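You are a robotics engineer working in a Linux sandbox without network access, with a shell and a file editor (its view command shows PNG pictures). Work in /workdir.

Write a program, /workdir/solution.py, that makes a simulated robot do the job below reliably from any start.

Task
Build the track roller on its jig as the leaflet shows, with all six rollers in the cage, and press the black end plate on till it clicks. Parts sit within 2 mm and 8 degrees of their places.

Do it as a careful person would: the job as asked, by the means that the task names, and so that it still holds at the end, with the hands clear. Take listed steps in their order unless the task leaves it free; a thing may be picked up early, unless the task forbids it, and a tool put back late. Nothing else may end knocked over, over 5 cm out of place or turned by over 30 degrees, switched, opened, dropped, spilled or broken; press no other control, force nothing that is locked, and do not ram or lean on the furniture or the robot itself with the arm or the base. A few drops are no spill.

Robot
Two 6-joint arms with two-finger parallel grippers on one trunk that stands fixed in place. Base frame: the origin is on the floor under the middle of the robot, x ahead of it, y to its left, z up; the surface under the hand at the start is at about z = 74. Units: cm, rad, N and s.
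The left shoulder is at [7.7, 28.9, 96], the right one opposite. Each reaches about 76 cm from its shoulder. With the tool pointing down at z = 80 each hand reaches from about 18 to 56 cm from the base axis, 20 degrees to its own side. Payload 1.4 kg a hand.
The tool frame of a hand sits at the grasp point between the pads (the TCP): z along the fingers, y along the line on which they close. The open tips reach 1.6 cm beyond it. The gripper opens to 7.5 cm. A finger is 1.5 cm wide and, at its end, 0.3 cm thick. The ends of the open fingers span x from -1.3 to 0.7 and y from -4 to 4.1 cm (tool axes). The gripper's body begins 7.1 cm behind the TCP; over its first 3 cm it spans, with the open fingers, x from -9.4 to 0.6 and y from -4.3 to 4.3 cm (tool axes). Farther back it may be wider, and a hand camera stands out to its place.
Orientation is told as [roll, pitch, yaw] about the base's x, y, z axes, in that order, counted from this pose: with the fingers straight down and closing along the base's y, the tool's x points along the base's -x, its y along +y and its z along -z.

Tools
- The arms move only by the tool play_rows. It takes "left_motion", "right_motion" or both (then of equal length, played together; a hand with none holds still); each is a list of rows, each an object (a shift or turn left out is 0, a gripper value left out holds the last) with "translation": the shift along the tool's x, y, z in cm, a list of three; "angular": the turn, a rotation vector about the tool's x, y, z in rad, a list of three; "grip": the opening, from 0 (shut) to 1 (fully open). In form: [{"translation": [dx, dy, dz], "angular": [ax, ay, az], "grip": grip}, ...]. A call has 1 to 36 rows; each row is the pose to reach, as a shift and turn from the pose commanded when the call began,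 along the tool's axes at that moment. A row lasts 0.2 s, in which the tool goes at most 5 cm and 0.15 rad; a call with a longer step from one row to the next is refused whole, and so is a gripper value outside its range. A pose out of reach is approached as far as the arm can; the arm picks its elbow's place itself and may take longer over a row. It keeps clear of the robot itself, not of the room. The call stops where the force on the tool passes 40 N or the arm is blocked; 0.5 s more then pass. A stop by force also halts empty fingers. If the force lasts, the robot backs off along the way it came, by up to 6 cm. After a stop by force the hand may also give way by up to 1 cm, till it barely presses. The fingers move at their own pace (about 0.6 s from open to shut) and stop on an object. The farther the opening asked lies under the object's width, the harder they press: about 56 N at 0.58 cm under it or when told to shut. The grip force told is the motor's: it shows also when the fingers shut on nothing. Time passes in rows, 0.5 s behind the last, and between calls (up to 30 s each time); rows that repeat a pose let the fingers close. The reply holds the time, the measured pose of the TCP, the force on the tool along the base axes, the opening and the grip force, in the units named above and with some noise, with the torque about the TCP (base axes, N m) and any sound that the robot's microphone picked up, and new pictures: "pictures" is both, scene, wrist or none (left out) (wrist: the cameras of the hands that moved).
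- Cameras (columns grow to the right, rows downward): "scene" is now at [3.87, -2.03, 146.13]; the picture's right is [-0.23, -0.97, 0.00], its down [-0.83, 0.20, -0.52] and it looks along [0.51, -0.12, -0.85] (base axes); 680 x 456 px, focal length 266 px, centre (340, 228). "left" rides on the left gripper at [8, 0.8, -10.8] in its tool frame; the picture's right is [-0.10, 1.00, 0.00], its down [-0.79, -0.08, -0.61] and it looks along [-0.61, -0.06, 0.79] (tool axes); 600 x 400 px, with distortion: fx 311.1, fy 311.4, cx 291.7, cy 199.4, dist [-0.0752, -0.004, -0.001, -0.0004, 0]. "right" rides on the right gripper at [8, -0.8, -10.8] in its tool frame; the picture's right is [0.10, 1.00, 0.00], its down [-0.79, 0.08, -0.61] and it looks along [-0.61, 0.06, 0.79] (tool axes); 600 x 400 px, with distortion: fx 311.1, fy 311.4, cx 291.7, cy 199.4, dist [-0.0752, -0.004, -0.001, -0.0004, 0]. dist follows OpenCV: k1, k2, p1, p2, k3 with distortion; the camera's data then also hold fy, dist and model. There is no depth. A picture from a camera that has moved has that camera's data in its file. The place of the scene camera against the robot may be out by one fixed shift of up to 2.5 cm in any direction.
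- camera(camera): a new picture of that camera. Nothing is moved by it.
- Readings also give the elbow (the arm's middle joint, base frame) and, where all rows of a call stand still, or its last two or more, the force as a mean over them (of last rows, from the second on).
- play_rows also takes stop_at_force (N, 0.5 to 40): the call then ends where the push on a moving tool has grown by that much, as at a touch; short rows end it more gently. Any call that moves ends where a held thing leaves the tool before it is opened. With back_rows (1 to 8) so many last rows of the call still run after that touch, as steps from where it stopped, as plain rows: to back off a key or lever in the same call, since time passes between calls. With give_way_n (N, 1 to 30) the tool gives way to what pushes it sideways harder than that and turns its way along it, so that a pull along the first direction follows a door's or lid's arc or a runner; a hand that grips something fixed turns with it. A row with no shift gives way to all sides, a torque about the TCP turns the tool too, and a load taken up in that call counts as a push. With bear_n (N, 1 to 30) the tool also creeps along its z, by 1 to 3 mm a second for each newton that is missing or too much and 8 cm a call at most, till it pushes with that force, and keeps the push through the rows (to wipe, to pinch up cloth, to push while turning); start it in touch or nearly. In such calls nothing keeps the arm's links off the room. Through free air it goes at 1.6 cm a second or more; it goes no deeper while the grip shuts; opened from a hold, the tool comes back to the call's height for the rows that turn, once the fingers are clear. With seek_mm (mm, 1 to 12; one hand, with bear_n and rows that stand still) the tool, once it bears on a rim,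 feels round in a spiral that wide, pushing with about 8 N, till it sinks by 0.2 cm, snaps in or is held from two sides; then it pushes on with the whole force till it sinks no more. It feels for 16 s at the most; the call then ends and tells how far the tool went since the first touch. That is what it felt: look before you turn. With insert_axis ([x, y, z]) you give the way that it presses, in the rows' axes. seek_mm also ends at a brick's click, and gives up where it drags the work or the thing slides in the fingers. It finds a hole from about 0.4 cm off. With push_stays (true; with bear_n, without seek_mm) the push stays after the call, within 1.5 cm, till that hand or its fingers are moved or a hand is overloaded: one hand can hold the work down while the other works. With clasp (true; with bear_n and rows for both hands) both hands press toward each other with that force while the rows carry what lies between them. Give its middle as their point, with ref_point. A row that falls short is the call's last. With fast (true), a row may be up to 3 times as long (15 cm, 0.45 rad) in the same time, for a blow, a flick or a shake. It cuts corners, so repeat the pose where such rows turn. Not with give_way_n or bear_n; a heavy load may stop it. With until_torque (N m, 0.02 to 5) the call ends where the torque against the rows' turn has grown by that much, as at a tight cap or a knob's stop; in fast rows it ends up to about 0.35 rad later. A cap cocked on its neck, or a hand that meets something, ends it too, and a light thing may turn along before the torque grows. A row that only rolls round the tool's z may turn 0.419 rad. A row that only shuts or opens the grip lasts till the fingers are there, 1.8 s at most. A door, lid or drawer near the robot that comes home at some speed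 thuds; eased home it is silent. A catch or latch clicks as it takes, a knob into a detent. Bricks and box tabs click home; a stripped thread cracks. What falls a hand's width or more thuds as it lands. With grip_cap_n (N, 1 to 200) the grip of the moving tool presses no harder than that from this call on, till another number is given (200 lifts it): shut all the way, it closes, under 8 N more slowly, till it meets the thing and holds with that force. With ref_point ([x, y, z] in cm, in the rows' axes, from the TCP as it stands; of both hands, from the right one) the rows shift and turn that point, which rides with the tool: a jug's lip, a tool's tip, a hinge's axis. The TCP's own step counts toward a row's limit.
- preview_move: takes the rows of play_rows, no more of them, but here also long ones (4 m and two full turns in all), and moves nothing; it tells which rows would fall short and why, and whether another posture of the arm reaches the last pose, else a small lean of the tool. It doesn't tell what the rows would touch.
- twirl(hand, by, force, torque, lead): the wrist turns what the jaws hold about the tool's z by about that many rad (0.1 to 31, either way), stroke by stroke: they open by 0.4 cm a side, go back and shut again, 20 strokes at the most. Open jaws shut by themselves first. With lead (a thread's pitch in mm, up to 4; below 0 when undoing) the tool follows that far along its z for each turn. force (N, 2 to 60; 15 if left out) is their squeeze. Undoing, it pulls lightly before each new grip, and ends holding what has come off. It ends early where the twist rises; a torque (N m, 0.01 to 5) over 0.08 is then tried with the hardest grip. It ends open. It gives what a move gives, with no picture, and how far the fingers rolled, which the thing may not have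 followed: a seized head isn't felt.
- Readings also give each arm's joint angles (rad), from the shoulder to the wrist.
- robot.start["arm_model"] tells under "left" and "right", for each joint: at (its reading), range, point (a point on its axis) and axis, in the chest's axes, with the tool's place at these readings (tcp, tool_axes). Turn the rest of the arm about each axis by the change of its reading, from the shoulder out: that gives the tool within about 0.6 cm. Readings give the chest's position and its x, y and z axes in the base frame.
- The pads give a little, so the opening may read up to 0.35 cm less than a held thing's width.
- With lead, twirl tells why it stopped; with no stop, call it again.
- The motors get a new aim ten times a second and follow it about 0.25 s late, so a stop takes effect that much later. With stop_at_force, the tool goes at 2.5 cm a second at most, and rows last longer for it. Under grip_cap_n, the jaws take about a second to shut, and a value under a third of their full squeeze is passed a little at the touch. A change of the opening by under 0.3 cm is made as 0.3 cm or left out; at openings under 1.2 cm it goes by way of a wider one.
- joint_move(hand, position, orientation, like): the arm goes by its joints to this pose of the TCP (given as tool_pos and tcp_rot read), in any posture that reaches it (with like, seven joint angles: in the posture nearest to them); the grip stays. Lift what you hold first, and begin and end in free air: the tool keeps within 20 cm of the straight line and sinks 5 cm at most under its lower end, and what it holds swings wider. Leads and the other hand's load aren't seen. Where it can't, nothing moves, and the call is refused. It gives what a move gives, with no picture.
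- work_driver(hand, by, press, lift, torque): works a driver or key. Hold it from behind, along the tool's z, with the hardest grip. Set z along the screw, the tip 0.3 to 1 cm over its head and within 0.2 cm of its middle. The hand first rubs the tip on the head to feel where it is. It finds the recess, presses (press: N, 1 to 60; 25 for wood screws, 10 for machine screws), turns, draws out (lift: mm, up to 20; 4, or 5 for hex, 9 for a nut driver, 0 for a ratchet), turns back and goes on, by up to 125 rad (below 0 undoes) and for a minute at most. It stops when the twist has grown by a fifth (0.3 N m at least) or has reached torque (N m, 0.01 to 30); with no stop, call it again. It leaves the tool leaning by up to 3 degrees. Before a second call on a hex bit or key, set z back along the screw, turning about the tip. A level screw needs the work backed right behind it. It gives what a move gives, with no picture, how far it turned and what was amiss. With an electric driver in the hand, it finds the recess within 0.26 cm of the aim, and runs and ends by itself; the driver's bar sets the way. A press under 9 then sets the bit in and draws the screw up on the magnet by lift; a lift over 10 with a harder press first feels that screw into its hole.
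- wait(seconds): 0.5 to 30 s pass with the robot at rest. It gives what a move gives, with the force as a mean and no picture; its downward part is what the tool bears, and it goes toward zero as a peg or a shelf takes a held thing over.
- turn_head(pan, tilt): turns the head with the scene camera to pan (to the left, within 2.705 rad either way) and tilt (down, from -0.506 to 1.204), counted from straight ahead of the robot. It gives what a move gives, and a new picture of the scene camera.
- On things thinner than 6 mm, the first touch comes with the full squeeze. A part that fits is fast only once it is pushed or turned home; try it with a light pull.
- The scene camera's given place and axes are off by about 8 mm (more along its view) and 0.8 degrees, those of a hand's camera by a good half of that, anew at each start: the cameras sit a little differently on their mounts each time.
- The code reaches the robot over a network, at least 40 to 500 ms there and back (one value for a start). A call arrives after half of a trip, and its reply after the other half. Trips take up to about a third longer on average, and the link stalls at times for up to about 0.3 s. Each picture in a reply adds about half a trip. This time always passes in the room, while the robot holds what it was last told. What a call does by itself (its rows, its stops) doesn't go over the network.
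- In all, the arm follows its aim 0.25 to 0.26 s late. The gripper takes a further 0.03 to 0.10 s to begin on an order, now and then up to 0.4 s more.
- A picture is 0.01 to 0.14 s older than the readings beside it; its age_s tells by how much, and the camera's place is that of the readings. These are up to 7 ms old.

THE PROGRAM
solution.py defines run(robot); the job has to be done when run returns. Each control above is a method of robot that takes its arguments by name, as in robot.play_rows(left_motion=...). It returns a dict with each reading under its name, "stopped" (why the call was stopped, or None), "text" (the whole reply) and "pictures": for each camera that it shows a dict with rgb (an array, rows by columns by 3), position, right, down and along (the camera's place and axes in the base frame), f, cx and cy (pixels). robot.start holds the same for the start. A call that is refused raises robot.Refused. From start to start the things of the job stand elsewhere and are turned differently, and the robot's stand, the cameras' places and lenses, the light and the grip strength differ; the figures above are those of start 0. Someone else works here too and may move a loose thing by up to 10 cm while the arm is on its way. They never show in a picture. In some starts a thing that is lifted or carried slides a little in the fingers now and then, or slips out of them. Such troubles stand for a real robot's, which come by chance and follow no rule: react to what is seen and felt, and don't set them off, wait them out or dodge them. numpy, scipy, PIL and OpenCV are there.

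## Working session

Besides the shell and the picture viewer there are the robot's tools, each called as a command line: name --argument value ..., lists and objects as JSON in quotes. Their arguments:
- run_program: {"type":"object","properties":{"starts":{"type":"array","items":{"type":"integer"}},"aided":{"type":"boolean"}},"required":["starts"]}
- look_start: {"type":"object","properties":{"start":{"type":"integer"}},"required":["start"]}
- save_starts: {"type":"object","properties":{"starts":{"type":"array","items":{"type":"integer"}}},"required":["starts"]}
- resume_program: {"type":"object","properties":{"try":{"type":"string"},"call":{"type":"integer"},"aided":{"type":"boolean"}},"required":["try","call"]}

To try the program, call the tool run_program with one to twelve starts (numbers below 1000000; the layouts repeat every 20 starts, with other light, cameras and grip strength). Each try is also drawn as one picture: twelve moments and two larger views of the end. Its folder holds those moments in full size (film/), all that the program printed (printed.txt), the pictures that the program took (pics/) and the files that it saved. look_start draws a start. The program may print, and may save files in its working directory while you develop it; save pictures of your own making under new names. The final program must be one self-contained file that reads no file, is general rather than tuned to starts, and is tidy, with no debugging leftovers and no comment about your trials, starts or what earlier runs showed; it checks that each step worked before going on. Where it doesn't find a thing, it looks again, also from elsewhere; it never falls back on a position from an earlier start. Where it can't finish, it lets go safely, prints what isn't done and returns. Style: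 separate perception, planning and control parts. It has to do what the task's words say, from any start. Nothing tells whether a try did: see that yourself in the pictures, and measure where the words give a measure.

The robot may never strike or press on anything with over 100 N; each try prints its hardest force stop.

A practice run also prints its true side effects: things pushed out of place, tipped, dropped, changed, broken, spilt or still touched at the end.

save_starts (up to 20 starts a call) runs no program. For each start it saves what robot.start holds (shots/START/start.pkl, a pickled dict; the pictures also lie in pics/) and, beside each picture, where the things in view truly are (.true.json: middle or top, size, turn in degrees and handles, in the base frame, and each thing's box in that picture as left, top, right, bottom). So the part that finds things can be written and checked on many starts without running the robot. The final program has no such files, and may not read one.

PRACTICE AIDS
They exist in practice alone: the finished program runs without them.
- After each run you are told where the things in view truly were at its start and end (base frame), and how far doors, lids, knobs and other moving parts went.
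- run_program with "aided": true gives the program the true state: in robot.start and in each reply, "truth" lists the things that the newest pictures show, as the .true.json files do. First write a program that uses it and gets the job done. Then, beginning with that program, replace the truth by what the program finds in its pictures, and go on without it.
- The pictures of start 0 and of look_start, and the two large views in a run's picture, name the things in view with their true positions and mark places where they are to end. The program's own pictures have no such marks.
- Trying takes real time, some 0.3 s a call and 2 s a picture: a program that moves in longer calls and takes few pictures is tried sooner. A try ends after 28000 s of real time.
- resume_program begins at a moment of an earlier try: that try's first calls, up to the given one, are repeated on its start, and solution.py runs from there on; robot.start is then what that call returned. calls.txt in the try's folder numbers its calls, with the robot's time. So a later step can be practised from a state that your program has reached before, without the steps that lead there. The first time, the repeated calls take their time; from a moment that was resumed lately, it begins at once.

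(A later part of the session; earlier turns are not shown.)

```bash
cd /workdir && wc -l src/*.py dev.py && cat src/h_job.py
```

```text
   192 src/a_geometry.py
   292 src/b_view.py
   195 src/c_jig.py
   132 src/d_parts.py
   290 src/e1_survey.py
   144 src/e2_close.py
   303 src/f_plan.py
   202 src/g_arm.py
   545 src/h_job.py
    32 dev.py
  2327 total

class Mover:
    """Gets the hands about. One works at a time, while the other is parked."""

    def __init__(self, hands, bench):
        self.hands, self.bench, self.hand = hands, bench, None
        self.planner = Planner(bench, {side: hand.model for side, hand in hands.items()})

    @property
    def side(self):
        return self.hand and self.hand.side

    def use(self, side):
        if side != self.side:
            self.park()
            self.hand = self.hands[side]
        return self.hand

    def park(self):
        if self.hand:
            self.go(self.hand.rest)
            self.hand = None

    def go(self, angles):
        hand = self.hand
        hand.follow(self.planner.route(hand.side, hand.arm.goal, angles, hand.arm.width, hand.load))

    def approach(self, tool, opening=None):
        """Travels to a pose and comes down into it, with the fingers set to opening if given."""
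        self.go(self.hand.above(self.hand.angles(tool)))
        if opening:
            self.hand.open(opening)
        self.hand.enter(tool)

    def look(self):
        """A view from where the hand is. If it shows the jig, the arm's model learns from it."""
        hand = self.hand
        picture = hand.picture()
        fit = sight_jig(hand.view(picture), self.bench, bodies([hand.carried] if hand.load else []))
        if fit and fit.seen > 0.45 and fit.support > 0.7:
            hand.model.learn(picture[1], self.bench.jig, fit)
        return hand.view(picture)

    def look_at(self, point, without=None, avoid=()):
        """A steep, close view of a point, not from the places in avoid; None if out of reach."""
        side, tool = self.planner.viewpoint(point, self.side, without, avoid)
        if side is None:
            return None
        self.use(side)
        self.approach(tool, FULL_OPENING)
        return self.look()

# ======================================================================================
# Control: looking for things
# ======================================================================================


class Stuck(Exception):
    """The job can't go on."""


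class Head:
    """The head camera. Its first sight of the jig sets the room's frame."""

    AIMS = ((0.0, 1.1), (0.3, 1.0), (-0.3, 1.0), (0.0, 0.9))

    def __init__(self, robot):
        self.robot, self.error = robot, np.eye(4)

    def view(self, pan, tilt):
        picture = self.robot.turn_head(pan=pan, tilt=tilt)["pictures"]["scene"]
        return View(picture, self.error @ stated_pose(picture))

    def first_look(self):
        """The bench, as the first view that has the jig in it shows it."""
        for aim in self.AIMS:
            view = self.view(*aim)
            seen = find_jig(view)
            if seen is not None:
                seen = seen @ turn(2, np.pi * (seen[0, 0] < 0))
                jig = upright(np.r_[place_of(seen)[:2], TABLE], heading_of(seen))
                self.error = jig @ invert(seen)
                view.pose = self.error @ view.pose
                return Bench(view, jig)
        raise Stuck("the jig is not to be seen")


class Scout:
    """Finds the parts on the bench, and checks those on the jig."""

    def __init__(self, head, mover):
        self.head, self.mover, self.bench = head, mover, mover.bench
        self.rng = np.random.default_rng(0)

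    def tour(self, side, count):
        """Pictures of the jig from all round."""
        hand, pictures = self.mover.use(side), []
        hand.open(FULL_OPENING)
        for tool in self.mover.planner.tour(side, count, self.rng):
            self.mover.approach(tool)
            pictures.append(hand.picture())
        return pictures

    def calibrate(self, side):
        """Learns where a hand truly is from a tour round the jig. Gives the tour's views."""
        hand, jig, pictures = self.mover.hands[side], self.bench.jig, []
        for _ in range(3):
            pictures += self.tour(side, 10)
            mount = find_fingers([picture for picture, _, _ in pictures], hand.model.bare_mount)
            if mount is not None:
                break
        else:
            raise Stuck(f"the {side} camera doesn't show its fingers")
        hand.model.bare_mount = mount
        for picture in pictures:
            fit = sight_jig_roughly(hand.view(picture), jig, anywhere=not hand.model.sights)
            if fit:
                hand.model.learn(picture[1], jig, fit)
        dbg('calibrated', side, len(hand.model.sights), np.std([step_between(jig, hand.model.camera(q) @ s) for q, s, w in hand.model.sights], 0) * [10, 10, 10, 57, 57, 57]) #dbg
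        if len(hand.model.sights) < 5:
            raise Stuck(f"the {side} camera doesn't show the jig")
        return [hand.view(picture) for picture in pictures]

    def examine(self, thing):
        """Looks at a suspected part from close by. Gives the part, or None if it isn't there."""
        bench = self.bench
        view = self.mover.look_at(thing.foot + thing.kind.height * Z, thing, bench.vain_looks(thing))
        found = view and recognise(view, bench, thing, 2.0)
        bench.loose.remove(thing)
        if found:
            bench.confirm(found)
        elif view:
            bench.refuted.append((thing, view.eye))
        if view:
            bench.review(view, thing.foot)
        return found

    def survey_from_head(self, aims):
        self.mover.park()
        for aim in aims:
            self.bench.survey(TopView([self.head.view(*aim)], (44, 0), 48))

    def searches(self):
        """Searches ever more thoroughly. Yields how good a suspect is then worth a look."""
        yield 0.5
        self.survey_from_head(Head.AIMS[:1])
        yield 0.35
        for point in self.mover.planner.sweep():
            view = self.mover.look_at(point)
            if view:
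                self.bench.survey(TopView([view], point, 18))
                yield 0.4
        for side, hand in self.mover.hands.items():
            self.bench.survey_jig([hand.view(picture) for picture in self.tour(side, 8)])
            yield 0.35
        self.survey_from_head(Head.AIMS[1:3])
        yield from (0.25, 0.15, 0.08)

    def find(self, kind):
        """A loose part of the kind, seen from close by."""
        for least in self.searches():
            for _ in range(4):
                things = self.bench.likeliest(kind)
                found = things and self.bench.credit(things[0]) > least and self.examine(things[0])
                if found:
                    return found
        raise Stuck(f"no {kind.name} is to be found")

    def inspections(self):
        """Steep views of the work from different sides, tied to the jig."""
        bench, eyes = self.bench, []
        for _ in range(3):
            view = self.mover.look_at(bench.axis + 5.0 * Z, avoid=eyes)
            jig = view and sight_jig(view, bench)
            if view:
                eyes.append(view.eye)
            if jig:
                view.pose = bench.jig @ invert(jig.pose) @ view.pose
                yield view

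    def inspect(self, kind, seats):
        """The part that is on the jig at or over one of the seats, or None. That a roller
        stands proud has to show in two views."""
        amiss = []
        for view in self.inspections():
            found = sight_work(view, self.bench, kind, seats)
            if found and is_seated(found, seats):
                return found
            amiss += [found] if found else []
        twice = [thing for thing in amiss if sum(apart(thing.foot, other.foot) < 0.4 for other in amiss) > 1]
        return next(iter(twice if kind is ROLLER else amiss), None)

    def recount(self):
        """Looks at all rollers again, and strikes out those not seen to be seated."""
        doubtful = [thing for thing in self.bench.built if thing.kind is ROLLER]
        for view in self.inspections():
            for roller in list(doubtful):
                found = sight_work(view, self.bench, ROLLER, [roller.pose])
                if found and is_seated(found, [roller.pose]):
                    doubtful.remove(roller)
            if not doubtful:
                break
        self.bench.built = [thing for thing in self.bench.built if thing not in doubtful]

# ======================================================================================
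# Control: handling parts
# ======================================================================================


class Handler:
    """Takes parts, puts them down, fits them on the jig and presses them home."""

    def __init__(self, mover):
        self.mover, self.bench, self.move = mover, mover.bench, None

    @property
    def hand(self):
        return self.mover.hand

    def aim_at(self, thing, tilt):
        """Brings the open fingers over a part, by sight. Gives the pose for gripping it, and
        the fingers' offset from there."""
        hand, kind = self.hand, thing.kind
        grasp = grasp_pose(kind, thing.foot, heading_of(thing.pose), tilt)
        above = (kind.height - kind.grip_height + 0.9) * way_up(grasp)
        self.mover.approach(shift(above) @ grasp, kind.opening)
        for attempt in range(4):
            view = hand.view() if attempt else self.mover.look()
            pose = relocate(view, self.bench, thing)
            if pose is None:
                raise Mishap(f"the {kind.name} is no longer there")
            thing.pose = pose if attempt else triangulate(view, pose, thing.pose)
            grasp = grasp_pose(kind, thing.foot, heading_of(thing.pose), tilt)
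            dbg('  off', 10 * (place_of(hand.tool) - place_of(grasp) - above)) #dbg
            if apart(place_of(hand.tool), place_of(grasp) + above) < 0.1 + 0.03 * attempt:
                break
            hand.settle(shift(above) @ grasp, 0.07)
        return grasp, above

    def take(self, thing, move):
        """Grips a part, notes how it sits in the fingers, and lifts it."""
        hand, kind, (yaw, tilt) = self.mover.use(move.side), thing.kind, move.take
        dbg('TAKE', kind.name, thing.foot, move.side, round(move.cost, 1), np.degrees(move.take), np.degrees(move.put)) #dbg
        self.move, thing.pose = move, upright(thing.foot, yaw)
        grasp, above = self.aim_at(thing, tilt)
        hand.stroke(grasp, slant=above * (1, 1, 0))
        hand.move_fingers(0)
        dbg('  shut', hand.arm.width, 10 * (place_of(hand.tool) - place_of(grasp))) #dbg
        if not -0.45 < hand.arm.width - kind.grip_width < 0.25:
            hand.open(kind.opening)
            self.bench.failures.append(thing.foot)
            raise Mishap(f"the fingers missed the {kind.name}")
        hand.load = Thing(kind, invert(hand.tool) @ thing.pose)
        hand.load.pose[1, 3] = 0
        if kind is not FALLEN_ROLLER:
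            self.note_load(hand.view(), False)
        self.bench.loose.remove(thing)
        hand.rise(kind.height + 0.5)

    def note_load(self, view, loose):
        """Notes how the view shows the held part to sit in the fingers."""
        hand = self.hand
        fit = sight_load(view, hand.load.kind, hand.carried.pose, loose)
        if shows_part(fit, hand.load.kind):
            hand.load.pose = invert(hand.tool) @ fit.pose

    def set_down(self, move):
        """Puts the held part on the table, standing it up if the move is meant to."""
        hand, (yaw, tilt) = self.hand, move.put
        kind, spot = hand.load.kind, place_of(move.goal)
        if tilt == move.take[1]:
            tool = upright(spot, yaw) @ invert(hand.load.pose)
        else:
            kind, tool = ROLLER, righted_pose(move.take[1], spot, yaw, tilt)
        self.mover.approach(shift(1.0 * Z) @ tool)
        hand.stroke(shift(-0.15 * Z) @ tool, 0.2)
        dbg('  down', spot, 10 * (place_of(hand.tool) - place_of(tool))) #dbg
        hand.view() #dbg
        hand.open(kind.opening)
        self.bench.confirm(Thing(kind, upright(spot, yaw), sure=True))
        hand.rise(kind.height + 1.0)

    def align(self, goal, loose):
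        """Brings the held part just above the work, by sight. Gives the tool's pose with
        the part at the goal."""
        hand, bench, kind = self.hand, self.bench, self.hand.load.kind
        above = (TABLE + kind.entry + 0.55 - goal[2, 3]) * Z
        self.mover.approach(shift(above + (0.9 if kind is ROLLER else 0.3) * Z) @ goal @ invert(hand.load.pose))
        for attempt in range(6):
            view = hand.view() if attempt or not loose else self.mover.look()
            self.note_load(view, loose and not attempt)
            jig = sight_jig(view, bench, bodies([hand.carried]))
            frame = jig.pose if jig else bench.jig
            wanted = frame @ invert(bench.jig) @ goal
            if kind is ROLLER:
                tyre = sight_tyre(view, frame, bodies([hand.carried, bench.built[0]]))
                wanted = shift((0.4 if jig else 1.0) * tyre) @ wanted
            tool = wanted @ invert(hand.load.pose)
            off = place_of(invert(wanted) @ hand.carried.pose)
            dbg('  off', 10 * off) #dbg
            if attempt and np.hypot(*off[:2]) < 0.04 + 0.015 * attempt:
                break
            hand.settle(shift(frame[:3, :3] @ above) @ tool)
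        return tool

    def lower(self, tool):
        """Lowers the held part into the work, a little at a time. Tells whether it went in."""
        hand, kind = self.hand, self.hand.load.kind
        depth = kind.entry - kind.seat - kind.fall
        for height in np.r_[np.arange(depth - 0.7, 0.3, -1.1), 0]:
            hand.stroke(shift(height * Z) @ tool)
            short = place_of(hand.tool) - place_of(tool) - height * Z
            dbg('  in', height, 10 * short, hand.arm.reply[hand.side + '_contact_force']) #dbg
            if short[2] > (0.5 if height or kind is ROLLER else 0.65) or np.hypot(*short[:2]) > 0.45:
                return False
        return True

    def feel_height(self):
        """Tells by sight how far a roller that was held up is above the rim. If it rests on
        the rim, that shows how far along the line of sight it sits in the fingers."""
        hand = self.hand
        view = hand.view()
        self.note_load(view, False)
        jig = sight_jig(view, self.bench, bodies([hand.carried]))
        if jig is None:
            return 0.0
        pose = hand.carried.pose
        foot = place_of(invert(jig.pose) @ pose)
        gap = foot[2] - (ROLLER.entry - 0.04)
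        dbg('  felt', 10 * gap, foot) #dbg
        if -0.2 < gap < 0.6:
            sight = carry(pose, ROLLER.height * Z) - view.eye
            hand.load.pose = invert(hand.tool) @ shift(-gap * sight / sight[2]) @ pose
        return gap if np.hypot(*foot[:2]) < TYRE.radius else 0.0

    def let_go(self):
        """Opens the fingers. Tells whether the part is down: a roller that hasn't dropped into
        its pocket is caught again."""
        hand, part = self.hand, self.hand.carried
        hand.open(release_opening(part.kind))
        if part.kind is ROLLER:
            hand.rise(0.35)
            hand.move_fingers(0)
            dbg('  caught', hand.arm.width, 10 * (place_of(hand.tool)[2] - TABLE)) #dbg
            if hand.arm.width > ROLLER.grip_width - 0.4:
                hand.load = Thing(ROLLER, invert(hand.tool) @ part.pose)
        return hand.load is None

    def insert(self, move):
        """Fits the held part on the jig and lets go of it."""
        hand, kind, loose = self.hand, self.hand.load.kind, True
        for offset in ((0, 0), (0, 0), (0.1, 0), (-0.1, 0), (0, 0.12), (0, -0.12)):
            goal = upright(place_of(move.goal), move.put[0]) @ shift([*offset, 0])
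            loose = self.lower(self.align(goal, loose)) or kind is ROLLER and self.feel_height() < -0.7
            if loose and self.let_go():
                hand.rise(3.0)
                return
            hand.rise(TABLE + kind.entry + 1.5 - (hand.aim @ hand.load.pose)[2, 3])
        raise Mishap(f"the {kind.name} doesn't go in")

    def press(self, force):
        """Presses the end plate down with the fingertips."""
        side, tool = self.mover.planner.pressing(self.mover.side)
        if side is None:
            raise Stuck("the end plate can't be reached from above")
        hand, above = self.mover.use(side), shift(1.3 * Z)
        self.mover.approach(above @ tool, PRESS_OPENING)
        self.mover.look()
        hand.settle(above @ tool, 0.1)
        hand.stroke(tool)
        dbg('  touch', 10 * (place_of(hand.tool) - place_of(tool)), hand.arm.reply[hand.side + '_contact_force']) #dbg
        hand.arm.press(force, 2.0)

    def free_hand(self):
        """After a mishap: lifts the hand clear. Tells whether it had a part to put down."""
        hand = self.hand
        if hand is None:
            return False
        if hand.load and not hand.holds:
            fallen = self.bench.ground(hand.carried.foot)
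            self.bench.loose.append(Thing(hand.load.part, upright(fallen)))
            hand.load = None
        hand.rise(2.5)
        if hand.load is None:
            return False
        move = self.mover.planner.unloading(hand.side, hand.carried, self.move.take[1])
        if move.side is None:
            raise Stuck(f"there is no room for the {hand.load.kind.name}")
        self.set_down(move)
        return True

# ======================================================================================
# The job
# ======================================================================================


class Job:
    """The leaflet's steps, each checked, and tried again if it went wrong."""

    def __init__(self, robot):
        hands = {side: Hand(robot, side) for side in ("right", "left")}
        for hand in hands.values():
            hand.follow(hand.arm.rows_between(hand.arm.goal, hand.rest, 2.5))
        head = Head(robot)
        self.bench = head.first_look()
        self.mover = Mover(hands, self.bench)
        self.planner = self.mover.planner
        self.scout, self.handler = Scout(head, self.mover), Handler(self.mover)
        self.unchecked = False

    def persist(self, step, *arguments):
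        """Repeats a step until it tells that it is done."""
        trouble = None
        for _ in range(12):
            try:
                if trouble and self.handler.free_hand():
                    self.unchecked = False
                trouble = None
                if step(*arguments):
                    return
            except Mishap as mishap:
                trouble = mishap
                if self.mover.hand:
                    self.planner.failures[self.mover.side].append(self.mover.hand.errand)
                dbg('MISHAP', mishap) #dbg
        raise Stuck(trouble or "a step keeps on failing")

    def calibrate(self):
        views = [view for side in self.mover.hands for view in self.scout.calibrate(side)[::2]]
        self.bench.survey_jig(views)
        return True

    def put_aside(self, thing, hemmed_in=()):
        """Moves a part to where it is easier to take, and stands it up if it has fallen. If
        it can't be taken, sees to its nearest neighbour instead."""
        move = self.planner.righting(thing) if thing.kind is FALLEN_ROLLER else Move(np.inf)
        if move.cost > Planner.TOO_COSTLY:
            move = self.planner.relay(thing, self.mover.side)
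        if move.side:
            self.handler.take(thing, move)
            self.handler.set_down(move)
            return
        hemmed_in += (thing,)
        neighbours = [other for other in self.bench.obstacles() if other not in hemmed_in
                      and apart(other.foot, thing.foot) < thing.kind.radius + other.kind.radius + 5]
        if not neighbours:
            self.bench.failures.append(hemmed_in[0].foot)
            raise Mishap(f"the {hemmed_in[0].kind.name} is out of reach")
        found = self.scout.examine(min(neighbours, key=lambda other: apart(other.foot, thing.foot)))
        if found:
            self.put_aside(found, hemmed_in)

    def clear_jig(self):
        """Moves away a roller that is in the way of the work. Done when there is none."""
        for thing in self.bench.loose:
            near = apart(thing.foot, self.bench.axis) < 7.5
            if near and thing.part is ROLLER and self.bench.credit(thing) > 0.45:
                found = self.scout.examine(thing)
                if found:
                    self.put_aside(found)
                return False
        return True

    def mount(self, kind):
        """Brings a part a step nearer to its seat. Done when it is seen to sit there."""
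        thing = None
        if self.unchecked:
            seats = self.bench.seats(kind)
            thing = self.scout.inspect(kind, seats)
            self.unchecked = False
            if thing and is_seated(thing, seats):
                self.bench.build_in(thing)
                return True
            if thing:
                self.bench.confirm(thing)
        thing = thing or self.scout.find(kind)
        move = self.planner.mounting(thing, self.mover.side)
        if move.cost > Planner.TOO_COSTLY:
            self.put_aside(thing)
        else:
            self.handler.take(thing, move)
            self.unchecked = True
            self.handler.insert(move)
        return False

    def fill_cage(self):
        """Done when a last look shows a roller in every pocket."""
        while self.bench.missing(ROLLER):
            self.persist(self.mount, ROLLER)
        self.scout.recount()
        self.unchecked = self.bench.missing(ROLLER) > 0
        return not self.unchecked

    def press_home(self):
        """Done when the end plate has clicked and is seen in its seat."""
        for _ in range(3):
            self.handler.press(PRESS_FORCE)
            if self.clicks() > self.clicks_before:
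                seats = self.bench.seats(END_PLATE)
                plate = self.scout.inspect(END_PLATE, seats)
                if plate and is_seated(plate, seats):
                    return True
                raise Stuck("the end plate isn't in its seat")
        raise Stuck("the end plate doesn't click")

    def clicks(self):
        return sum(hand.arm.clicks for hand in self.mover.hands.values())

    def build(self):
        self.persist(self.calibrate)
        self.persist(self.clear_jig)
        for kind in (RACE, CAGE, TYRE):
            self.persist(self.mount, kind)
        self.persist(self.fill_cage)
        self.clicks_before = self.clicks()
        self.persist(self.mount, END_PLATE)
        self.persist(self.press_home)

    def withdraw(self):
        """Puts down what is held and takes the hands away from the work."""
        self.handler.free_hand()
        self.mover.park()
        return True

    def undone(self):
        missing = [f"{self.bench.missing(kind)} x {kind.name}" for kind in PARTS if self.bench.missing(kind)]
        return f"not fitted: {', '.join(missing)}" if missing else "the end plate is not pressed home"


def run(robot):
    try:
        job = Job(robot)
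    except (Stuck, Mishap) as trouble:
        print(f"Nothing is done: {trouble}.")
        return
    try:
        job.build()
        print("The track roller is built.")
    except Stuck as trouble:
        print(f"Not done: {trouble}; {job.undone()}.")
    try:
        job.persist(job.withdraw)
    except Stuck as trouble:
        print(f"The hands are not clear: {trouble}.")
```

```bash
cd /workdir && cat src/e2_close.py
```

```text
# ======================================================================================
# Perception: close looks
# ======================================================================================

LEAST_SUPPORT = {RACE: 0.45, CAGE: 0.35, TYRE: 0.35, ROLLER: 0.3, END_PLATE: 0.6}


def bodies(things, drift=np.eye(4)):
    return [tubes(drift @ thing.pose, thing.kind.body) for thing in things]


def fit_part(view, kind, guess, spread, reach=0.0, heights=(0.0,), blockers=()):
    fitter = OutlineFitter(view, kind.outline, kind.core, blockers)
    return fitter.fit(guess, spread, reach, heights, (3, 2, 2, 2))


def locate(view, kind, guess, blockers=(), turns=(0.0,)):
    """Fits a part that stands near guess, starting from each of the turns."""
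    spread = [0.8, 0.8, 0.01, 0.003, 0.003, 0.1 if kind is CAGE else 1e-4]
    fit = max((fit_part(view, kind, guess @ turn(2, angle), spread, 0.8, blockers=blockers)
               for angle in turns), key=lambda fit: fit.support)
    dbg('locate', kind.name, fit.support, fit.seen, 10 * step_between(guess, fit.pose)[:3], fits=[(kind.name, fit.pose)]) #dbg
    return Fit(upright(place_of(fit.pose), heading_of(fit.pose)), fit.support, fit.seen)


def shows_part(fit, kind, share=1.0):
    return fit.support > share * LEAST_SUPPORT[kind] and fit.seen > 0.3


def round_top(view, channel, roller, radii):
    """A channel's values on circles at the height of a roller's top."""
    points = np.multiply.outer(radii, spoke(np.arange(24) * np.pi / 12)) + ROLLER.height * Z
    return view.sample(channel, view.pixels(carry(roller, points)))


def has_plain_top(view, roller, steel):
    """Whether there is an even face of steel where the roller's top would be."""
    light, steel = (round_top(view, channel, roller, (0.1, 0.25, 0.36)) for channel in (view.light, steel))
    return light.std() < 0.15 * (light.mean() + 0.2) and steel.mean() > 0.75


def stands_alone(view, roller):
    return round_top(view, view.mirror, roller, (0.75, 0.88)).mean() < 0.42


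def recognise(view, bench, thing, reach):
    """The part, exactly placed, if the view shows it within reach of where it was; or None."""
    kind = thing.part
    above = TopView([view], thing.foot, reach + 5, 0.1 if kind is ROLLER else 0.2)
    scores = above.likeness(kind)
    if kind is ROLLER:
        scores = np.maximum(scores, above.lone_disc(thing.foot[2] - TABLE + kind.height))
    peaks = above.peaks(kind, scores * (apart(above.grid.xy, thing.foot) < reach), 0.4)
    dbg('recognise', kind.name, thing.foot, thing.score, [(p.score, p.foot - thing.foot) for p in peaks]) #dbg
    if not peaks:
        return None
    foot = bench.ground(min(peaks, key=lambda peak: apart(peak.foot, thing.foot) - 3 * peak.score).foot)
    if kind is ROLLER:
        if apart(np.abs(carry(invert(bench.jig), foot)), WASHER) < 0.9:
            return None
        fallen = spot_fallen_roller(view, foot)
        if fallen is not None:
            return Thing(FALLEN_ROLLER, fallen, sure=True)
    fit = locate(view, kind, upright(foot), bodies(bench.built) + [tubes(bench.jig, JIG_BODY)],
                 np.radians([0, 15, 30, -15] if kind is CAGE else [0]))
    if kind is ROLLER and not (has_plain_top(view, fit.pose, view.mirror) and stands_alone(view, fit.pose)):
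        return None
    return Thing(kind, fit.pose, sure=True) if shows_part(fit, kind) else None


def relocate(view, bench, thing):
    """A known part's pose in the terms of the view, or None if it has gone. Where the view
    can't tell, the pose stands."""
    if not in_sight(view, thing.foot[None] + thing.kind.height * Z, view.blockers[1:])[0]:
        return thing.pose
    if thing.kind is FALLEN_ROLLER:
        pose = spot_fallen_roller(view, thing.foot)
        if pose is None or apart(place_of(pose), thing.foot) > 0.8:
            return None
        return pose @ turn(2, np.pi * ((invert(thing.pose) @ pose)[0, 0] < 0))
    fit = locate(view, thing.kind, thing.pose, bodies(bench.built))
    return fit.pose if shows_part(fit, thing.kind, 0.75) else None


def triangulate(view, seen, known):
    """A part seen at a slant lies somewhere along the line of sight. Slides it along that
    line, by a share, toward where it is known to stand."""
    sight = carry(seen, Z) - view.eye
    sight = sight / sight[2]
    gap = np.clip((place_of(known) - place_of(seen))[:2] @ sight[:2], -0.5, 0.5)
    return shift(gap / (1.0 + sight[:2] @ sight[:2]) * sight) @ seen


def sight_jig(view, bench, blockers=()):
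    """How the jig shows in a close view; None if it doesn't."""
    fit = OutlineFitter(view, jig_outline, JIG_BODY, bodies(bench.built) + list(blockers)).fit(
        bench.jig, [0.25, 0.25, 0.2, 0.01, 0.01, 0.01], 0.5, windows=(4, 3, 2, 2))
    dbg(fits=[('jig', fit.pose)]) #dbg
    if fit.seen > 0.3: dbg('jig', fit.support, fit.seen, step_between(bench.jig, fit.pose) * [10, 10, 10, 57, 57, 57]) #dbg
    return fit if fit.support > 0.55 and fit.seen > 0.3 else None


def sight_load(view, kind, guess, loose, blockers=()):
    """Fits the held part. loose: it may have slid between the fingers since guess."""
    swing = 0.01 if kind is ROLLER else 0.03
    spread = [0.3, 0.04, 0.15, 0.006, swing, 0.02 if kind is CAGE else 1e-4] if loose else [
        0.15, 0.06, 0.02, 0.004, 0.004, 0.03 if kind is CAGE else 1e-4]
    fit = fit_part(view, kind, guess, spread, 0.25, blockers=blockers)
    dbg('load', fit.support, fit.seen, step_between(guess, fit.pose) * [10, 10, 10, 57, 57, 57], fits=[(kind.name, fit.pose)]) #dbg
    return fit


def sight_tyre(view, jig, blockers):
    """How far the seated tyre lies off the jig's axis."""
    seat = jig @ shift(TYRE.seat * Z)
    fit = fit_part(view, TYRE, seat, [0.1, 0.1, 0.01, 0.002, 0.002, 1e-4], 0.2, blockers=blockers)
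    dbg('gap', fit.support, 10 * (place_of(fit.pose) - place_of(seat)), fits=[('tyre', fit.pose)]) #dbg
    return (place_of(fit.pose) - place_of(seat)) * shows_part(fit, TYRE)


def sight_work(view, bench, kind, seats):
    """The part that a steep view, tied to the jig, shows at or over one of the seats; or None."""
    spread = [0.1, 0.1, 0.2, 0.03, 0.03, 0.1 if kind is CAGE else 1e-4]
    best, found = LEAST_SUPPORT[kind], None
    for seat in seats:
        for height in np.array([0, 0.6, 1.0]) * (kind.entry - kind.seat):
            fit = fit_part(view, kind, seat @ shift(height * Z), spread, 0.2,
                           blockers=bodies(thing for thing in bench.built if thing.kind is not ROLLER))
            solid = kind is not ROLLER or has_plain_top(view, fit.pose, view.steel)
            if solid: dbg('work', kind.name, height, fit.support, fit.seen, step_between(seat, fit.pose) * [10, 10, 10, 57, 57, 57]) #dbg
            worth = fit.support - 0.12 * (height > 0)
            if solid and fit.seen > 0.3 and worth > best:
                best, found = worth, Thing(kind, fit.pose, sure=True)
    if found: dbg(fits=[(kind.name, found.pose)]) #dbg
    return found


def is_seated(thing, seats):
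    """Whether a part on the jig is down on one of the seats, as near as a view can tell."""
    seat = min(seats, key=lambda seat: apart(place_of(seat), thing.foot))
    turned = thing.kind is CAGE and abs(wrap(heading_of(invert(seat) @ thing.pose), np.pi / 3)) > 0.11
    proud = thing.foot[2] - seat[2, 3] > 0.6
    return not (turned or proud or apart(place_of(seat), thing.foot) > 0.35)
```

```bash
cd /workdir && cat src/d_parts.py src/e1_survey.py
```

```text
# ======================================================================================
# Perception: the parts
# ======================================================================================

# A part's frame lies in the middle of its underside, with z along its axis. The cage's
# x points at a pocket.


def either_way(make_edge):
    """An edge whose background is unknown: it may show in brightness or in hue."""
    return np.vstack([make_edge(LIGHT, 0), make_edge(COOL, 0)])


def race_outline(eye):
    return np.vstack([either_way(lambda *look: ring_edge(eye, 2.585, 0.48, "all", *look, 60)),
                      ring_edge(eye, 2.59, 0.02, "near", LIGHT, 0, 40),
                      ring_edge(eye, 0.49, 3.65, "all", LIGHT, 1, 40)])


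def cage_outline(eye):
    edges = [ring_edge(eye, 1.1, 0.3, "near", COOL, -1, 36), ring_edge(eye, 1.1, 0, "far", COOL, -1, 36),
             ring_edge(eye, 2.24, 0, "near", COOL, 1), ring_edge(eye, 2.24, 0.28, "far", COOL, 1)]
    return np.vstack(edges + [prongs_outline(eye)])


def prongs_outline(eye):
    edges = []
    for prong in turn(2, (np.arange(6) + 0.5) * np.pi / 3):
        waist = carry(prong, [(2.15, 0.38, 1.45), (2.15, -0.38, 1.45), (1.25, 0, 1.45)])
        top = carry(prong, [(2.1, 0.25, 1.8), (2.1, -0.25, 1.8), (1.42, 0, 1.8)])
        for k in range(3):
            out = np.cross(Z, top[k] - top[k - 1])
            edges += [line_edge(top[k - 1], top[k], out, LIGHT, 0, 2),
                      line_edge(waist[k] - 1.1 * Z, waist[k], np.cross(Z, eye - waist[k]), LIGHT, 0, 3)]
            if k != 1:
                edges.append(line_edge(waist[k - 1], waist[k], out, LIGHT, 0, 2))
    return np.vstack(edges)


def tyre_outline(eye):
    return np.vstack([either_way(lambda *look: ring_edge(eye, 2.89, 2.32, "all", *look, 60)),
                      either_way(lambda *look: ring_edge(eye, 2.34, 2.29, "all", *look, 48))])


def end_plate_outline(eye):
    return np.vstack([ring_edge(eye, 1.5, 0.8, "all", LIGHT, 1), ring_edge(eye, 1.7, 0.8, "all", LIGHT, -1),
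                      ring_edge(eye, 2.58, 0.78, "far", LIGHT, 0), ring_edge(eye, 2.58, 0.02, "near", LIGHT, 0)])


def roller_outline(eye):
    """The bevel round the top. At a slant, its near side shows as a bright band."""
    if np.hypot(*eye[:2]) < 0.3 * eye[2]:
        return either_way(lambda *look: ring_edge(eye, 0.59, 1.9, "all", *look, 24))
    return np.vstack([either_way(lambda *look: ring_edge(eye, 0.6, 1.9, "far", *look, 24)),
                      ring_edge(eye, 0.6, 1.9, "near", LIGHT, -1, 24),
                      ring_edge(eye, 0.5, 2.0, "near", LIGHT, 0, 24)])


@dataclass(frozen=True)
class Kind:
    """A kind of part: its shape, how it is held, and how high it sits on the jig.

    grip_height: of the fingertips over its underside. facets: in how many equal steps
    round it the fingers may take hold (0 for anywhere). entry: the height at which its
    underside may first meet the work on the jig. fall: from how high it is let go there.
    """

    name: str
    outline: object
    body: tuple
    grip_width: float
    grip_height: float
    opening: float
    facets: int = 0
    entry: float = 0.0
    seat: float = 0.0
    fall: float = -0.1

    @property
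    def radius(self):
        return max(tube[1] for tube in self.body)

    @property
    def height(self):
        return max(tube[3] for tube in self.body)

    @property
    def core(self):
        """The body, a little shrunk, so that it doesn't hide its own edges."""
        return tuple((inner + 0.1 * (inner > 0), outer - 0.1, foot + 0.08, top - 0.08)
                     for inner, outer, foot, top in self.body)


RACE = Kind("inner race", race_outline, ((0, 2.6, 0, 0.5), (0, 1.0, 0, 2.9), (0, 0.8, 0, 3.7)),
            2.0, 1.3, 4.4, entry=3.9, seat=2.0)
CAGE = Kind("cage", cage_outline, ((1.1, 2.25, 0, 0.3), (2.25, 2.25, 0, 1.8)),
            4.3, 0.65, 6.0, facets=6, entry=5.7, seat=2.5)
TYRE = Kind("tyre", tyre_outline, ((2.33, 2.95, 0, 2.35),), 5.9, 0.9, 7.5, entry=4.5, seat=2.5)
ROLLER = Kind("roller", roller_outline, ((0, 0.6, 0, 2.0),), 1.2, 1.2, 2.7, entry=4.9, seat=2.8, fall=1.05)
FALLEN_ROLLER = Kind("fallen roller", None, ((0, 1.1, 0, 1.2),), 1.2, 0.2, 2.7, facets=2)
END_PLATE = Kind("end plate", end_plate_outline, ((0.85, 2.6, 0, 0.8),),
                 5.2, 0.15, 6.9, entry=5.7, seat=4.9)
PARTS = (RACE, CAGE, TYRE, ROLLER, END_PLATE)
PITCH_RADIUS = 1.66


@dataclass(eq=False)
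class Thing:
    """A part on the bench or on the jig. A fallen roller's x lies along its axis.

    score: how much it looks like such a part. sure: it has been seen from close by.
    """

    kind: Kind
    pose: np.ndarray
    score: float = 1.0
    sure: bool = False

    @property
    def foot(self):
        return place_of(self.pose)

    @property
    def part(self):
        """The kind of part it is, however it lies."""
        return ROLLER if self.kind is FALLEN_ROLLER else self.kind

    @property
    def claim(self):
        """Its claim to its spot. Bits of the larger parts may look like rollers."""
        return 2.0 if self.sure else min(self.score, 0.62 if self.part is ROLLER else 1.0)

# ======================================================================================
# Perception: the bench
# ======================================================================================


class TopView:
    """Views of the bench, laid onto a grid at any height and blended."""

    def __init__(self, views, middle, reach, cell=0.2):
        self.views, self.grid, self.layers = views, Grid(middle, reach, cell), {}

    def layer(self, feature, height):
        if (feature, height) not in self.layers:
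            total = count = 0
            for view in self.views:
                pixels = view.pixels(self.grid.points(TABLE + height))
                shown = view.shows(pixels) * view.sample(view.unblocked, pixels)
                total, count = total + shown * view.sample(getattr(view, feature), pixels), count + shown
            self.layers[feature, height] = total / np.maximum(count, 1)
        return self.layers[feature, height]

    def in_plain_view(self, margin):
        """The cells that, with a margin round them, show in one of the views."""
        shown = np.zeros(self.grid.xy.shape[:2], bool)
        for view in self.views:
            pixels = view.pixels(self.grid.points(TABLE + 1))
            shown |= view.shows(pixels) & (view.sample(view.unblocked, pixels) > 0.5)
        return ndimage.distance_transform_edt(shown) * self.grid.cell > margin

    def ring(self, feature, height, inner, outer, arc=(-np.pi, np.pi)):
        """For each cell, the feature's mean over a ring round it, or over an arc of that."""
        def shape(x, y):
            radius, angle = np.hypot(x, y), np.arctan2(y, x)
            return (radius >= inner) & (radius <= outer) & (angle >= arc[0]) & (angle <= arc[1])
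        return self.grid.mean_over(self.layer(feature, height), shape, outer)

    def all_round(self, *ring):
        """Like ring, but of its faintest sixth."""
        return np.min([self.ring(*ring, (start, start + np.pi / 3))
                       for start in np.arange(-3, 3) * np.pi / 3], axis=0)

    def lone_disc(self, height):
        """For each cell, how much it looks like a roller's top with no more steel round it."""
        return self.ring("mirror", height, 0, 0.45) - 2 * self.ring("mirror", height, 0.85, 1.25)

    def likeness(self, kind):
        """For each cell, how much it looks as if such a part stood on the table there."""
        ring, all_round = self.ring, self.all_round
        if kind is ROLLER:
            return ring("steel", 2.0, 0, 0.45) * ramp(-ring("foreign", 2.0, 1.1, 1.7), -0.5, -0.1)
        alone = ramp(-ring("foreign", 0.7, 3.5, 4.3), -0.75, -0.35)
        if kind is CAGE:
            return alone * ramp(all_round("brass", 0.8, 1.2, 2.2) - ring("brass", 0.8, 3, 4) / 2, 0, 0.35)
        if kind is TYRE:
            return alone * all_round("steel", 2.35, 2.45, 2.85) * ramp(-ring("steel", 2.35, 0, 2), -0.8, -0.3)
        white_ring = ramp(ring("shade", 0.8, 2.0, 2.4) - ring("shade", 0.8, 1.45, 1.75), 0.15, 0.45)
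        if kind is RACE:
            return alone * all_round("steel", 0.5, 1.8, 2.4) * (1 - ndimage.maximum_filter(white_ring, 5))
        return (alone * white_ring * ramp(all_round("shade", 0.8, 2.0, 2.4), 0.1, 0.45)
                * ramp(ring("steel", 0.8, 1.2, 2.3), 0.25, 0.55))

    def peaks(self, kind, scores, least, height=0.0):
        """The things that the scores point at, the best first."""
        tops = (scores >= ndimage.maximum_filter(scores, 7)) & (scores > least)
        things = []
        for score, xy in sorted(zip(scores[tops], self.grid.xy[tops]), key=lambda top: -top[0]):
            if all(apart(xy, thing.foot) > 2 * kind.radius for thing in things):
                things.append(Thing(kind, upright(np.r_[xy, TABLE + height]), float(score)))
        return things


BLOCK_HALF, BLOCK_HEIGHT = (4.0, 5.8), 1.2
BLOCK_HOLES = np.array([(x, y, 0) for x in (-2.1, 2.1) for y in (-4.0, 0, 4.0)])


def spot_block(above):
    """The pose of the wooden block, known by its six holes, or None."""
    darker = above.ring("shade", BLOCK_HEIGHT, 0, 0.5) - above.ring("shade", BLOCK_HEIGHT, 0.9, 1.4)
    filled = above.ring("steel", BLOCK_HEIGHT + 1, 0, 0.5)
    holes = np.maximum(ramp(darker, 0, 0.4), filled) * (1 - above.ring("foreign", BLOCK_HEIGHT, 0.9, 2.5)) ** 3
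    best = (0.2, None)
    for yaw in np.radians(np.arange(-90, 90, 3)):
        marks = np.sort([np.roll(holes, -np.rint(hole[:2] / above.grid.cell).astype(int), (0, 1))
                         for hole in carry(turn(2, yaw), BLOCK_HOLES)], axis=0)[:4].mean(0)
        cell = np.unravel_index(np.argmax(marks), marks.shape)
        if marks[cell] > best[0]:
            best = (marks[cell], upright(np.r_[above.grid.xy[cell], TABLE], yaw))
    return best[1]


def spot_fallen_roller(view, point):
    """The pose of a roller that lies on its side near point, or None: a steel oblong."""
    above = TopView([view], point, 3.0, 0.05)
    steel = ndimage.binary_opening(above.layer("steel", point[2] - TABLE + 1.05) > 0.5, iterations=3)
    patches, count = ndimage.label(steel)
    for cells in sorted((above.grid.xy[patches == index + 1] for index in range(count)),
                        key=lambda cells: apart(cells.mean(0), point))[:1]:
        spreads, ways = np.linalg.eigh(np.cov(cells.T))
        breadth, length = np.sqrt(12 * spreads)
        if 1.5 < length < 2.6 and 0.45 < breadth < min(1.25, length / 1.55):
            across = ways[:, 0]
            to_eye = unit(view.eye - point)[:2] @ across
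            middle = cells.mean(0) - 0.2 * to_eye * across
            return upright(np.r_[middle, point[2]], np.arctan2(ways[1, 1], ways[0, 1]))
    return None


@dataclass
class Solid:
    """An upright prism that stands on a rectangle widened by radius. Where a touch from
    above does no harm, the room over it counts several times."""

    pose: np.ndarray
    half: tuple
    radius: float
    top: float
    over: float = 1.0

    def beyond(self, points):
        return beyond_box(carry(invert(self.pose), points), self.half) - self.radius

    def distance(self, points):
        return np.maximum(self.beyond(points), self.over * (points[..., 2] - self.top))


def overlap(one, other):
    return apart(one.foot, other.foot) < one.kind.radius + other.kind.radius - 0.3


class Bench:
    """What is known of the bench: the jig, the block, the parts, and what else is there.

    refuted: suspects that a close look didn't bear out, each with the camera's place.
    failures: the spots of parts that couldn't be taken, once for each attempt.
    """

    BAY = 25.0

    def __init__(self, view, jig):
        self.jig, self.loose, self.built, self.refuted, self.failures = jig, [], [], [], []
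        above = TopView([view], (44, 0), 48)
        self.grid = above.grid
        cells = self.grid.points(TABLE)
        hidden = cells[..., 0] < PLATFORM + 6
        foreign = above.layer("foreign", 0) * (apart(cells, self.axis) > 9)
        bulk = self.grid.mean_over(foreign, lambda x, y: np.hypot(x, y) < 4.5, 4.5) > 0.72
        self.scenery = (self.distance_to(bulk) < 2.8) & ~hidden
        self.block = spot_block(TopView([view], self.axis, 26))
        self.survey(above)
        self.heights = self.other_heights(above, (foreign > 0.5) & ~hidden)

    @property
    def axis(self):
        return place_of(self.jig)

    def beyond_block(self, points):
        if self.block is None:
            return np.full(np.shape(points)[:-1], np.inf)
        return beyond_box(carry(invert(self.block), points), BLOCK_HALF)

    def ground(self, point):
        """The point dropped onto what carries a part there: jig plate, block or table."""
        on_plate = beyond_box(carry(invert(self.jig), point), PLATE_HALF) < 0.2
        height = PLATE_TOP if on_plate else TABLE + BLOCK_HEIGHT * (self.beyond_block(point) < 0)
        return np.r_[point[:2], height]

    def distance_to(self, cells):
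        return ndimage.distance_transform_edt(~cells) * self.grid.cell

    def other_heights(self, above, foreign):
        """How high things may stand that are no part of the job. Leaflets lean back."""
        cells = self.grid.points(TABLE)
        for thing in (thing for kind in PARTS for thing in self.likeliest(kind)):
            foreign &= apart(cells, thing.foot) > thing.kind.radius + 0.5 + 0.9 * thing.kind.height
        foreign = ndimage.binary_opening(foreign, iterations=2)
        pale = above.layer("steel", 0) * (above.layer("shade", 0) < -0.1)
        paper = self.scenery & (self.grid.mean_over(pale, lambda x, y: np.hypot(x, y) < 4, 4) > 0.2)
        slope = 2.2 * self.distance_to(~(self.scenery | foreign))
        others = foreign & (self.distance_to(paper) > 2)
        return np.where(self.distance_to(others) < 0.8, 6.0, 0) + np.minimum(slope, 27) * (
            (self.distance_to(paper) <= 2) & (foreign | self.scenery))

    def survey(self, above):
        """Notes what looks like a part on the table."""
        cells = above.grid.points(TABLE)
        plausible = (~self.grid.lookup(self.scenery, cells) & (cells[..., 0] > PLATFORM)
                     & (beyond_box(carry(invert(self.jig), cells), PLATE_HALF) > 0.5) & above.in_plain_view(1.2))
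        for kind in filter(self.missing, PARTS):
            for thing in above.peaks(kind, above.likeness(kind) * plausible, 0.3):
                self.suspect(thing)

    def review(self, view, point):
        """Takes in a close view of a point's surroundings. Rollers suspected on bare wood go."""
        above = TopView([view], point, 16)
        bare = above.in_plain_view(1.2) & (ndimage.maximum_filter(above.ring("mirror", 2.0, 0, 0.45), 9) < 0.2)
        self.loose = [thing for thing in self.loose if thing.sure or thing.kind is not ROLLER
                      or apart(thing.foot, point) > 9 or not above.grid.lookup(bare, thing.foot)]
        self.survey(above)

    def survey_jig(self, views):
        """Notes the rollers on and close to the jig, whose tops agree in many views."""
        above = TopView(views, self.axis, 10.0, 0.1)
        local = carry(invert(self.jig), above.grid.points(TABLE))
        beyond = beyond_box(local, PLATE_HALF)
        on_plate = ((beyond < 0.2) & (apart(local, 0 * Z) > (3.4 if self.built else 2.6))
                    & (apart(np.abs(local), WASHER) > 1.0))
        beside = (beyond > 0.4) & (beyond < 3.0)
        for kind, height, top, plausible in ((ROLLER, PLATE_TOP - TABLE, 2.8, on_plate),
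                                             (ROLLER, 0, 2.0, beside), (FALLEN_ROLLER, 0, 1.0, beside)):
            scores = above.ring("steel", top, 0, 0.4) - above.ring("steel", top, 0.9, 1.3)
            for thing in above.peaks(kind, scores * plausible, 0.45, height):
                if kind is ROLLER:
                    thing.score, thing.sure = 1.0, True
                    self.loose = [other for other in self.loose
                                  if other.part is not ROLLER or apart(other.foot, thing.foot) > 1.1]
                if not any(overlap(thing, other) and self.credit(other) > 0.5 for other in self.loose):
                    self.loose.append(thing)

    def suspect(self, thing):
        """Notes a thing, unless its spot is known to be taken or it has been noted before."""
        rivals = [other for other in self.loose
                  if overlap(thing, other) and (other.sure or other.part is thing.part)]
        if not any(other.sure or other.score > thing.score for other in rivals):
            self.loose = [other for other in self.loose if other not in rivals] + [thing]

    def credit(self, thing):
        """How likely a noted thing is to be the part that it looks like."""
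        credit = 0.8 ** sum(apart(foot, thing.foot) < 1.5 for foot in self.failures)
        if thing.sure:
            return credit
        outdone = any(other.claim > thing.claim and overlap(thing, other) for other in self.loose)
        astray = ramp(abs(carry(invert(self.jig), thing.foot)[1]), self.BAY, self.BAY + 3)
        return (credit * thing.score * 0.6 ** len(self.vain_looks(thing)) * (1 - 0.5 * astray)
                * (0.3 if outdone else 1) * (0.45 if self.beyond_block(thing.foot) < 1.0 else 1))

    def vain_looks(self, thing):
        """From where such a thing has been looked for at its spot, in vain."""
        return [eye for other, eye in self.refuted
                if other.part is thing.part and apart(other.foot, thing.foot) < 1.5]

    def missing(self, kind):
        """How many parts of the kind the work on the jig still lacks."""
        return (6 if kind is ROLLER else 1) - sum(thing.kind is kind for thing in self.built)

    def likeliest(self, kind):
        """The loose things most likely to be the missing parts of the kind."""
        things = [thing for thing in self.loose if thing.part is kind]
        return sorted(things, key=self.credit, reverse=True)[:self.missing(kind)]

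    def seats(self, kind):
        """The poses on the jig that wait for a part of the kind."""
        if kind is not ROLLER:
            return [self.jig @ upright(kind.seat * Z, np.pi / 6)]
        cage = next(thing for thing in self.built if thing.kind is CAGE)
        pockets = [upright(self.axis + ROLLER.seat * Z, heading_of(cage.pose) + k * np.pi / 3)
                   @ shift(PITCH_RADIUS * X) for k in range(6)]
        return [pocket for pocket in pockets if all(
            thing.kind is not ROLLER or apart(thing.foot, place_of(pocket)) > 0.8 for thing in self.built)]

    def confirm(self, thing):
        """Takes a part as found by a close look, in place of whatever was suspected there."""
        self.loose = [other for other in self.loose if not overlap(thing, other)] + [thing]
        shadow = thing.kind.radius + 1.5 + 0.9 * thing.kind.height
        self.heights[(apart(self.grid.xy, thing.foot) < shadow) & ~self.scenery] = 0

    def build_in(self, thing):
        """Takes a part as seated on the jig."""
        foot = np.r_[(thing.foot if thing.kind is ROLLER else self.axis)[:2], TABLE + thing.kind.seat]
        self.built.append(Thing(thing.kind, upright(foot, heading_of(thing.pose)), sure=True))
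        self.loose = [other for other in self.loose
                      if self.missing(other.part) and apart(other.foot, self.axis) > 3]

    def obstacles(self):
        """The loose things that are likely to be real."""
        likely = [thing for kind in PARTS for thing in self.likeliest(kind)]
        return [thing for thing in self.loose if thing.sure or thing in likely or self.credit(thing) > 0.7]

    def solids(self, without=None):
        """What stands in a hand's way, other than the heights and the thing left out."""
        solids = [Solid(self.jig, PLATE_HALF, 0.05, PLATE_TOP + 0.4),
                  Solid(self.jig, (0, 0), 2.2, TABLE + 2.0), Solid(self.jig, (0, 0), 0.5, TABLE + 3.9)]
        if self.block is not None:
            solids.append(Solid(self.block, BLOCK_HALF, 0.3, TABLE + BLOCK_HEIGHT))
        for thing in self.built + self.obstacles():
            if thing is not without:
                margin, over = (0, 4) if thing in self.built else (0.25, 1)
                solids += [Solid(thing.pose, (0, 0), outer + margin, thing.foot[2] + top, over)
                           for _, outer, _, top in thing.kind.body]
        return solids
```

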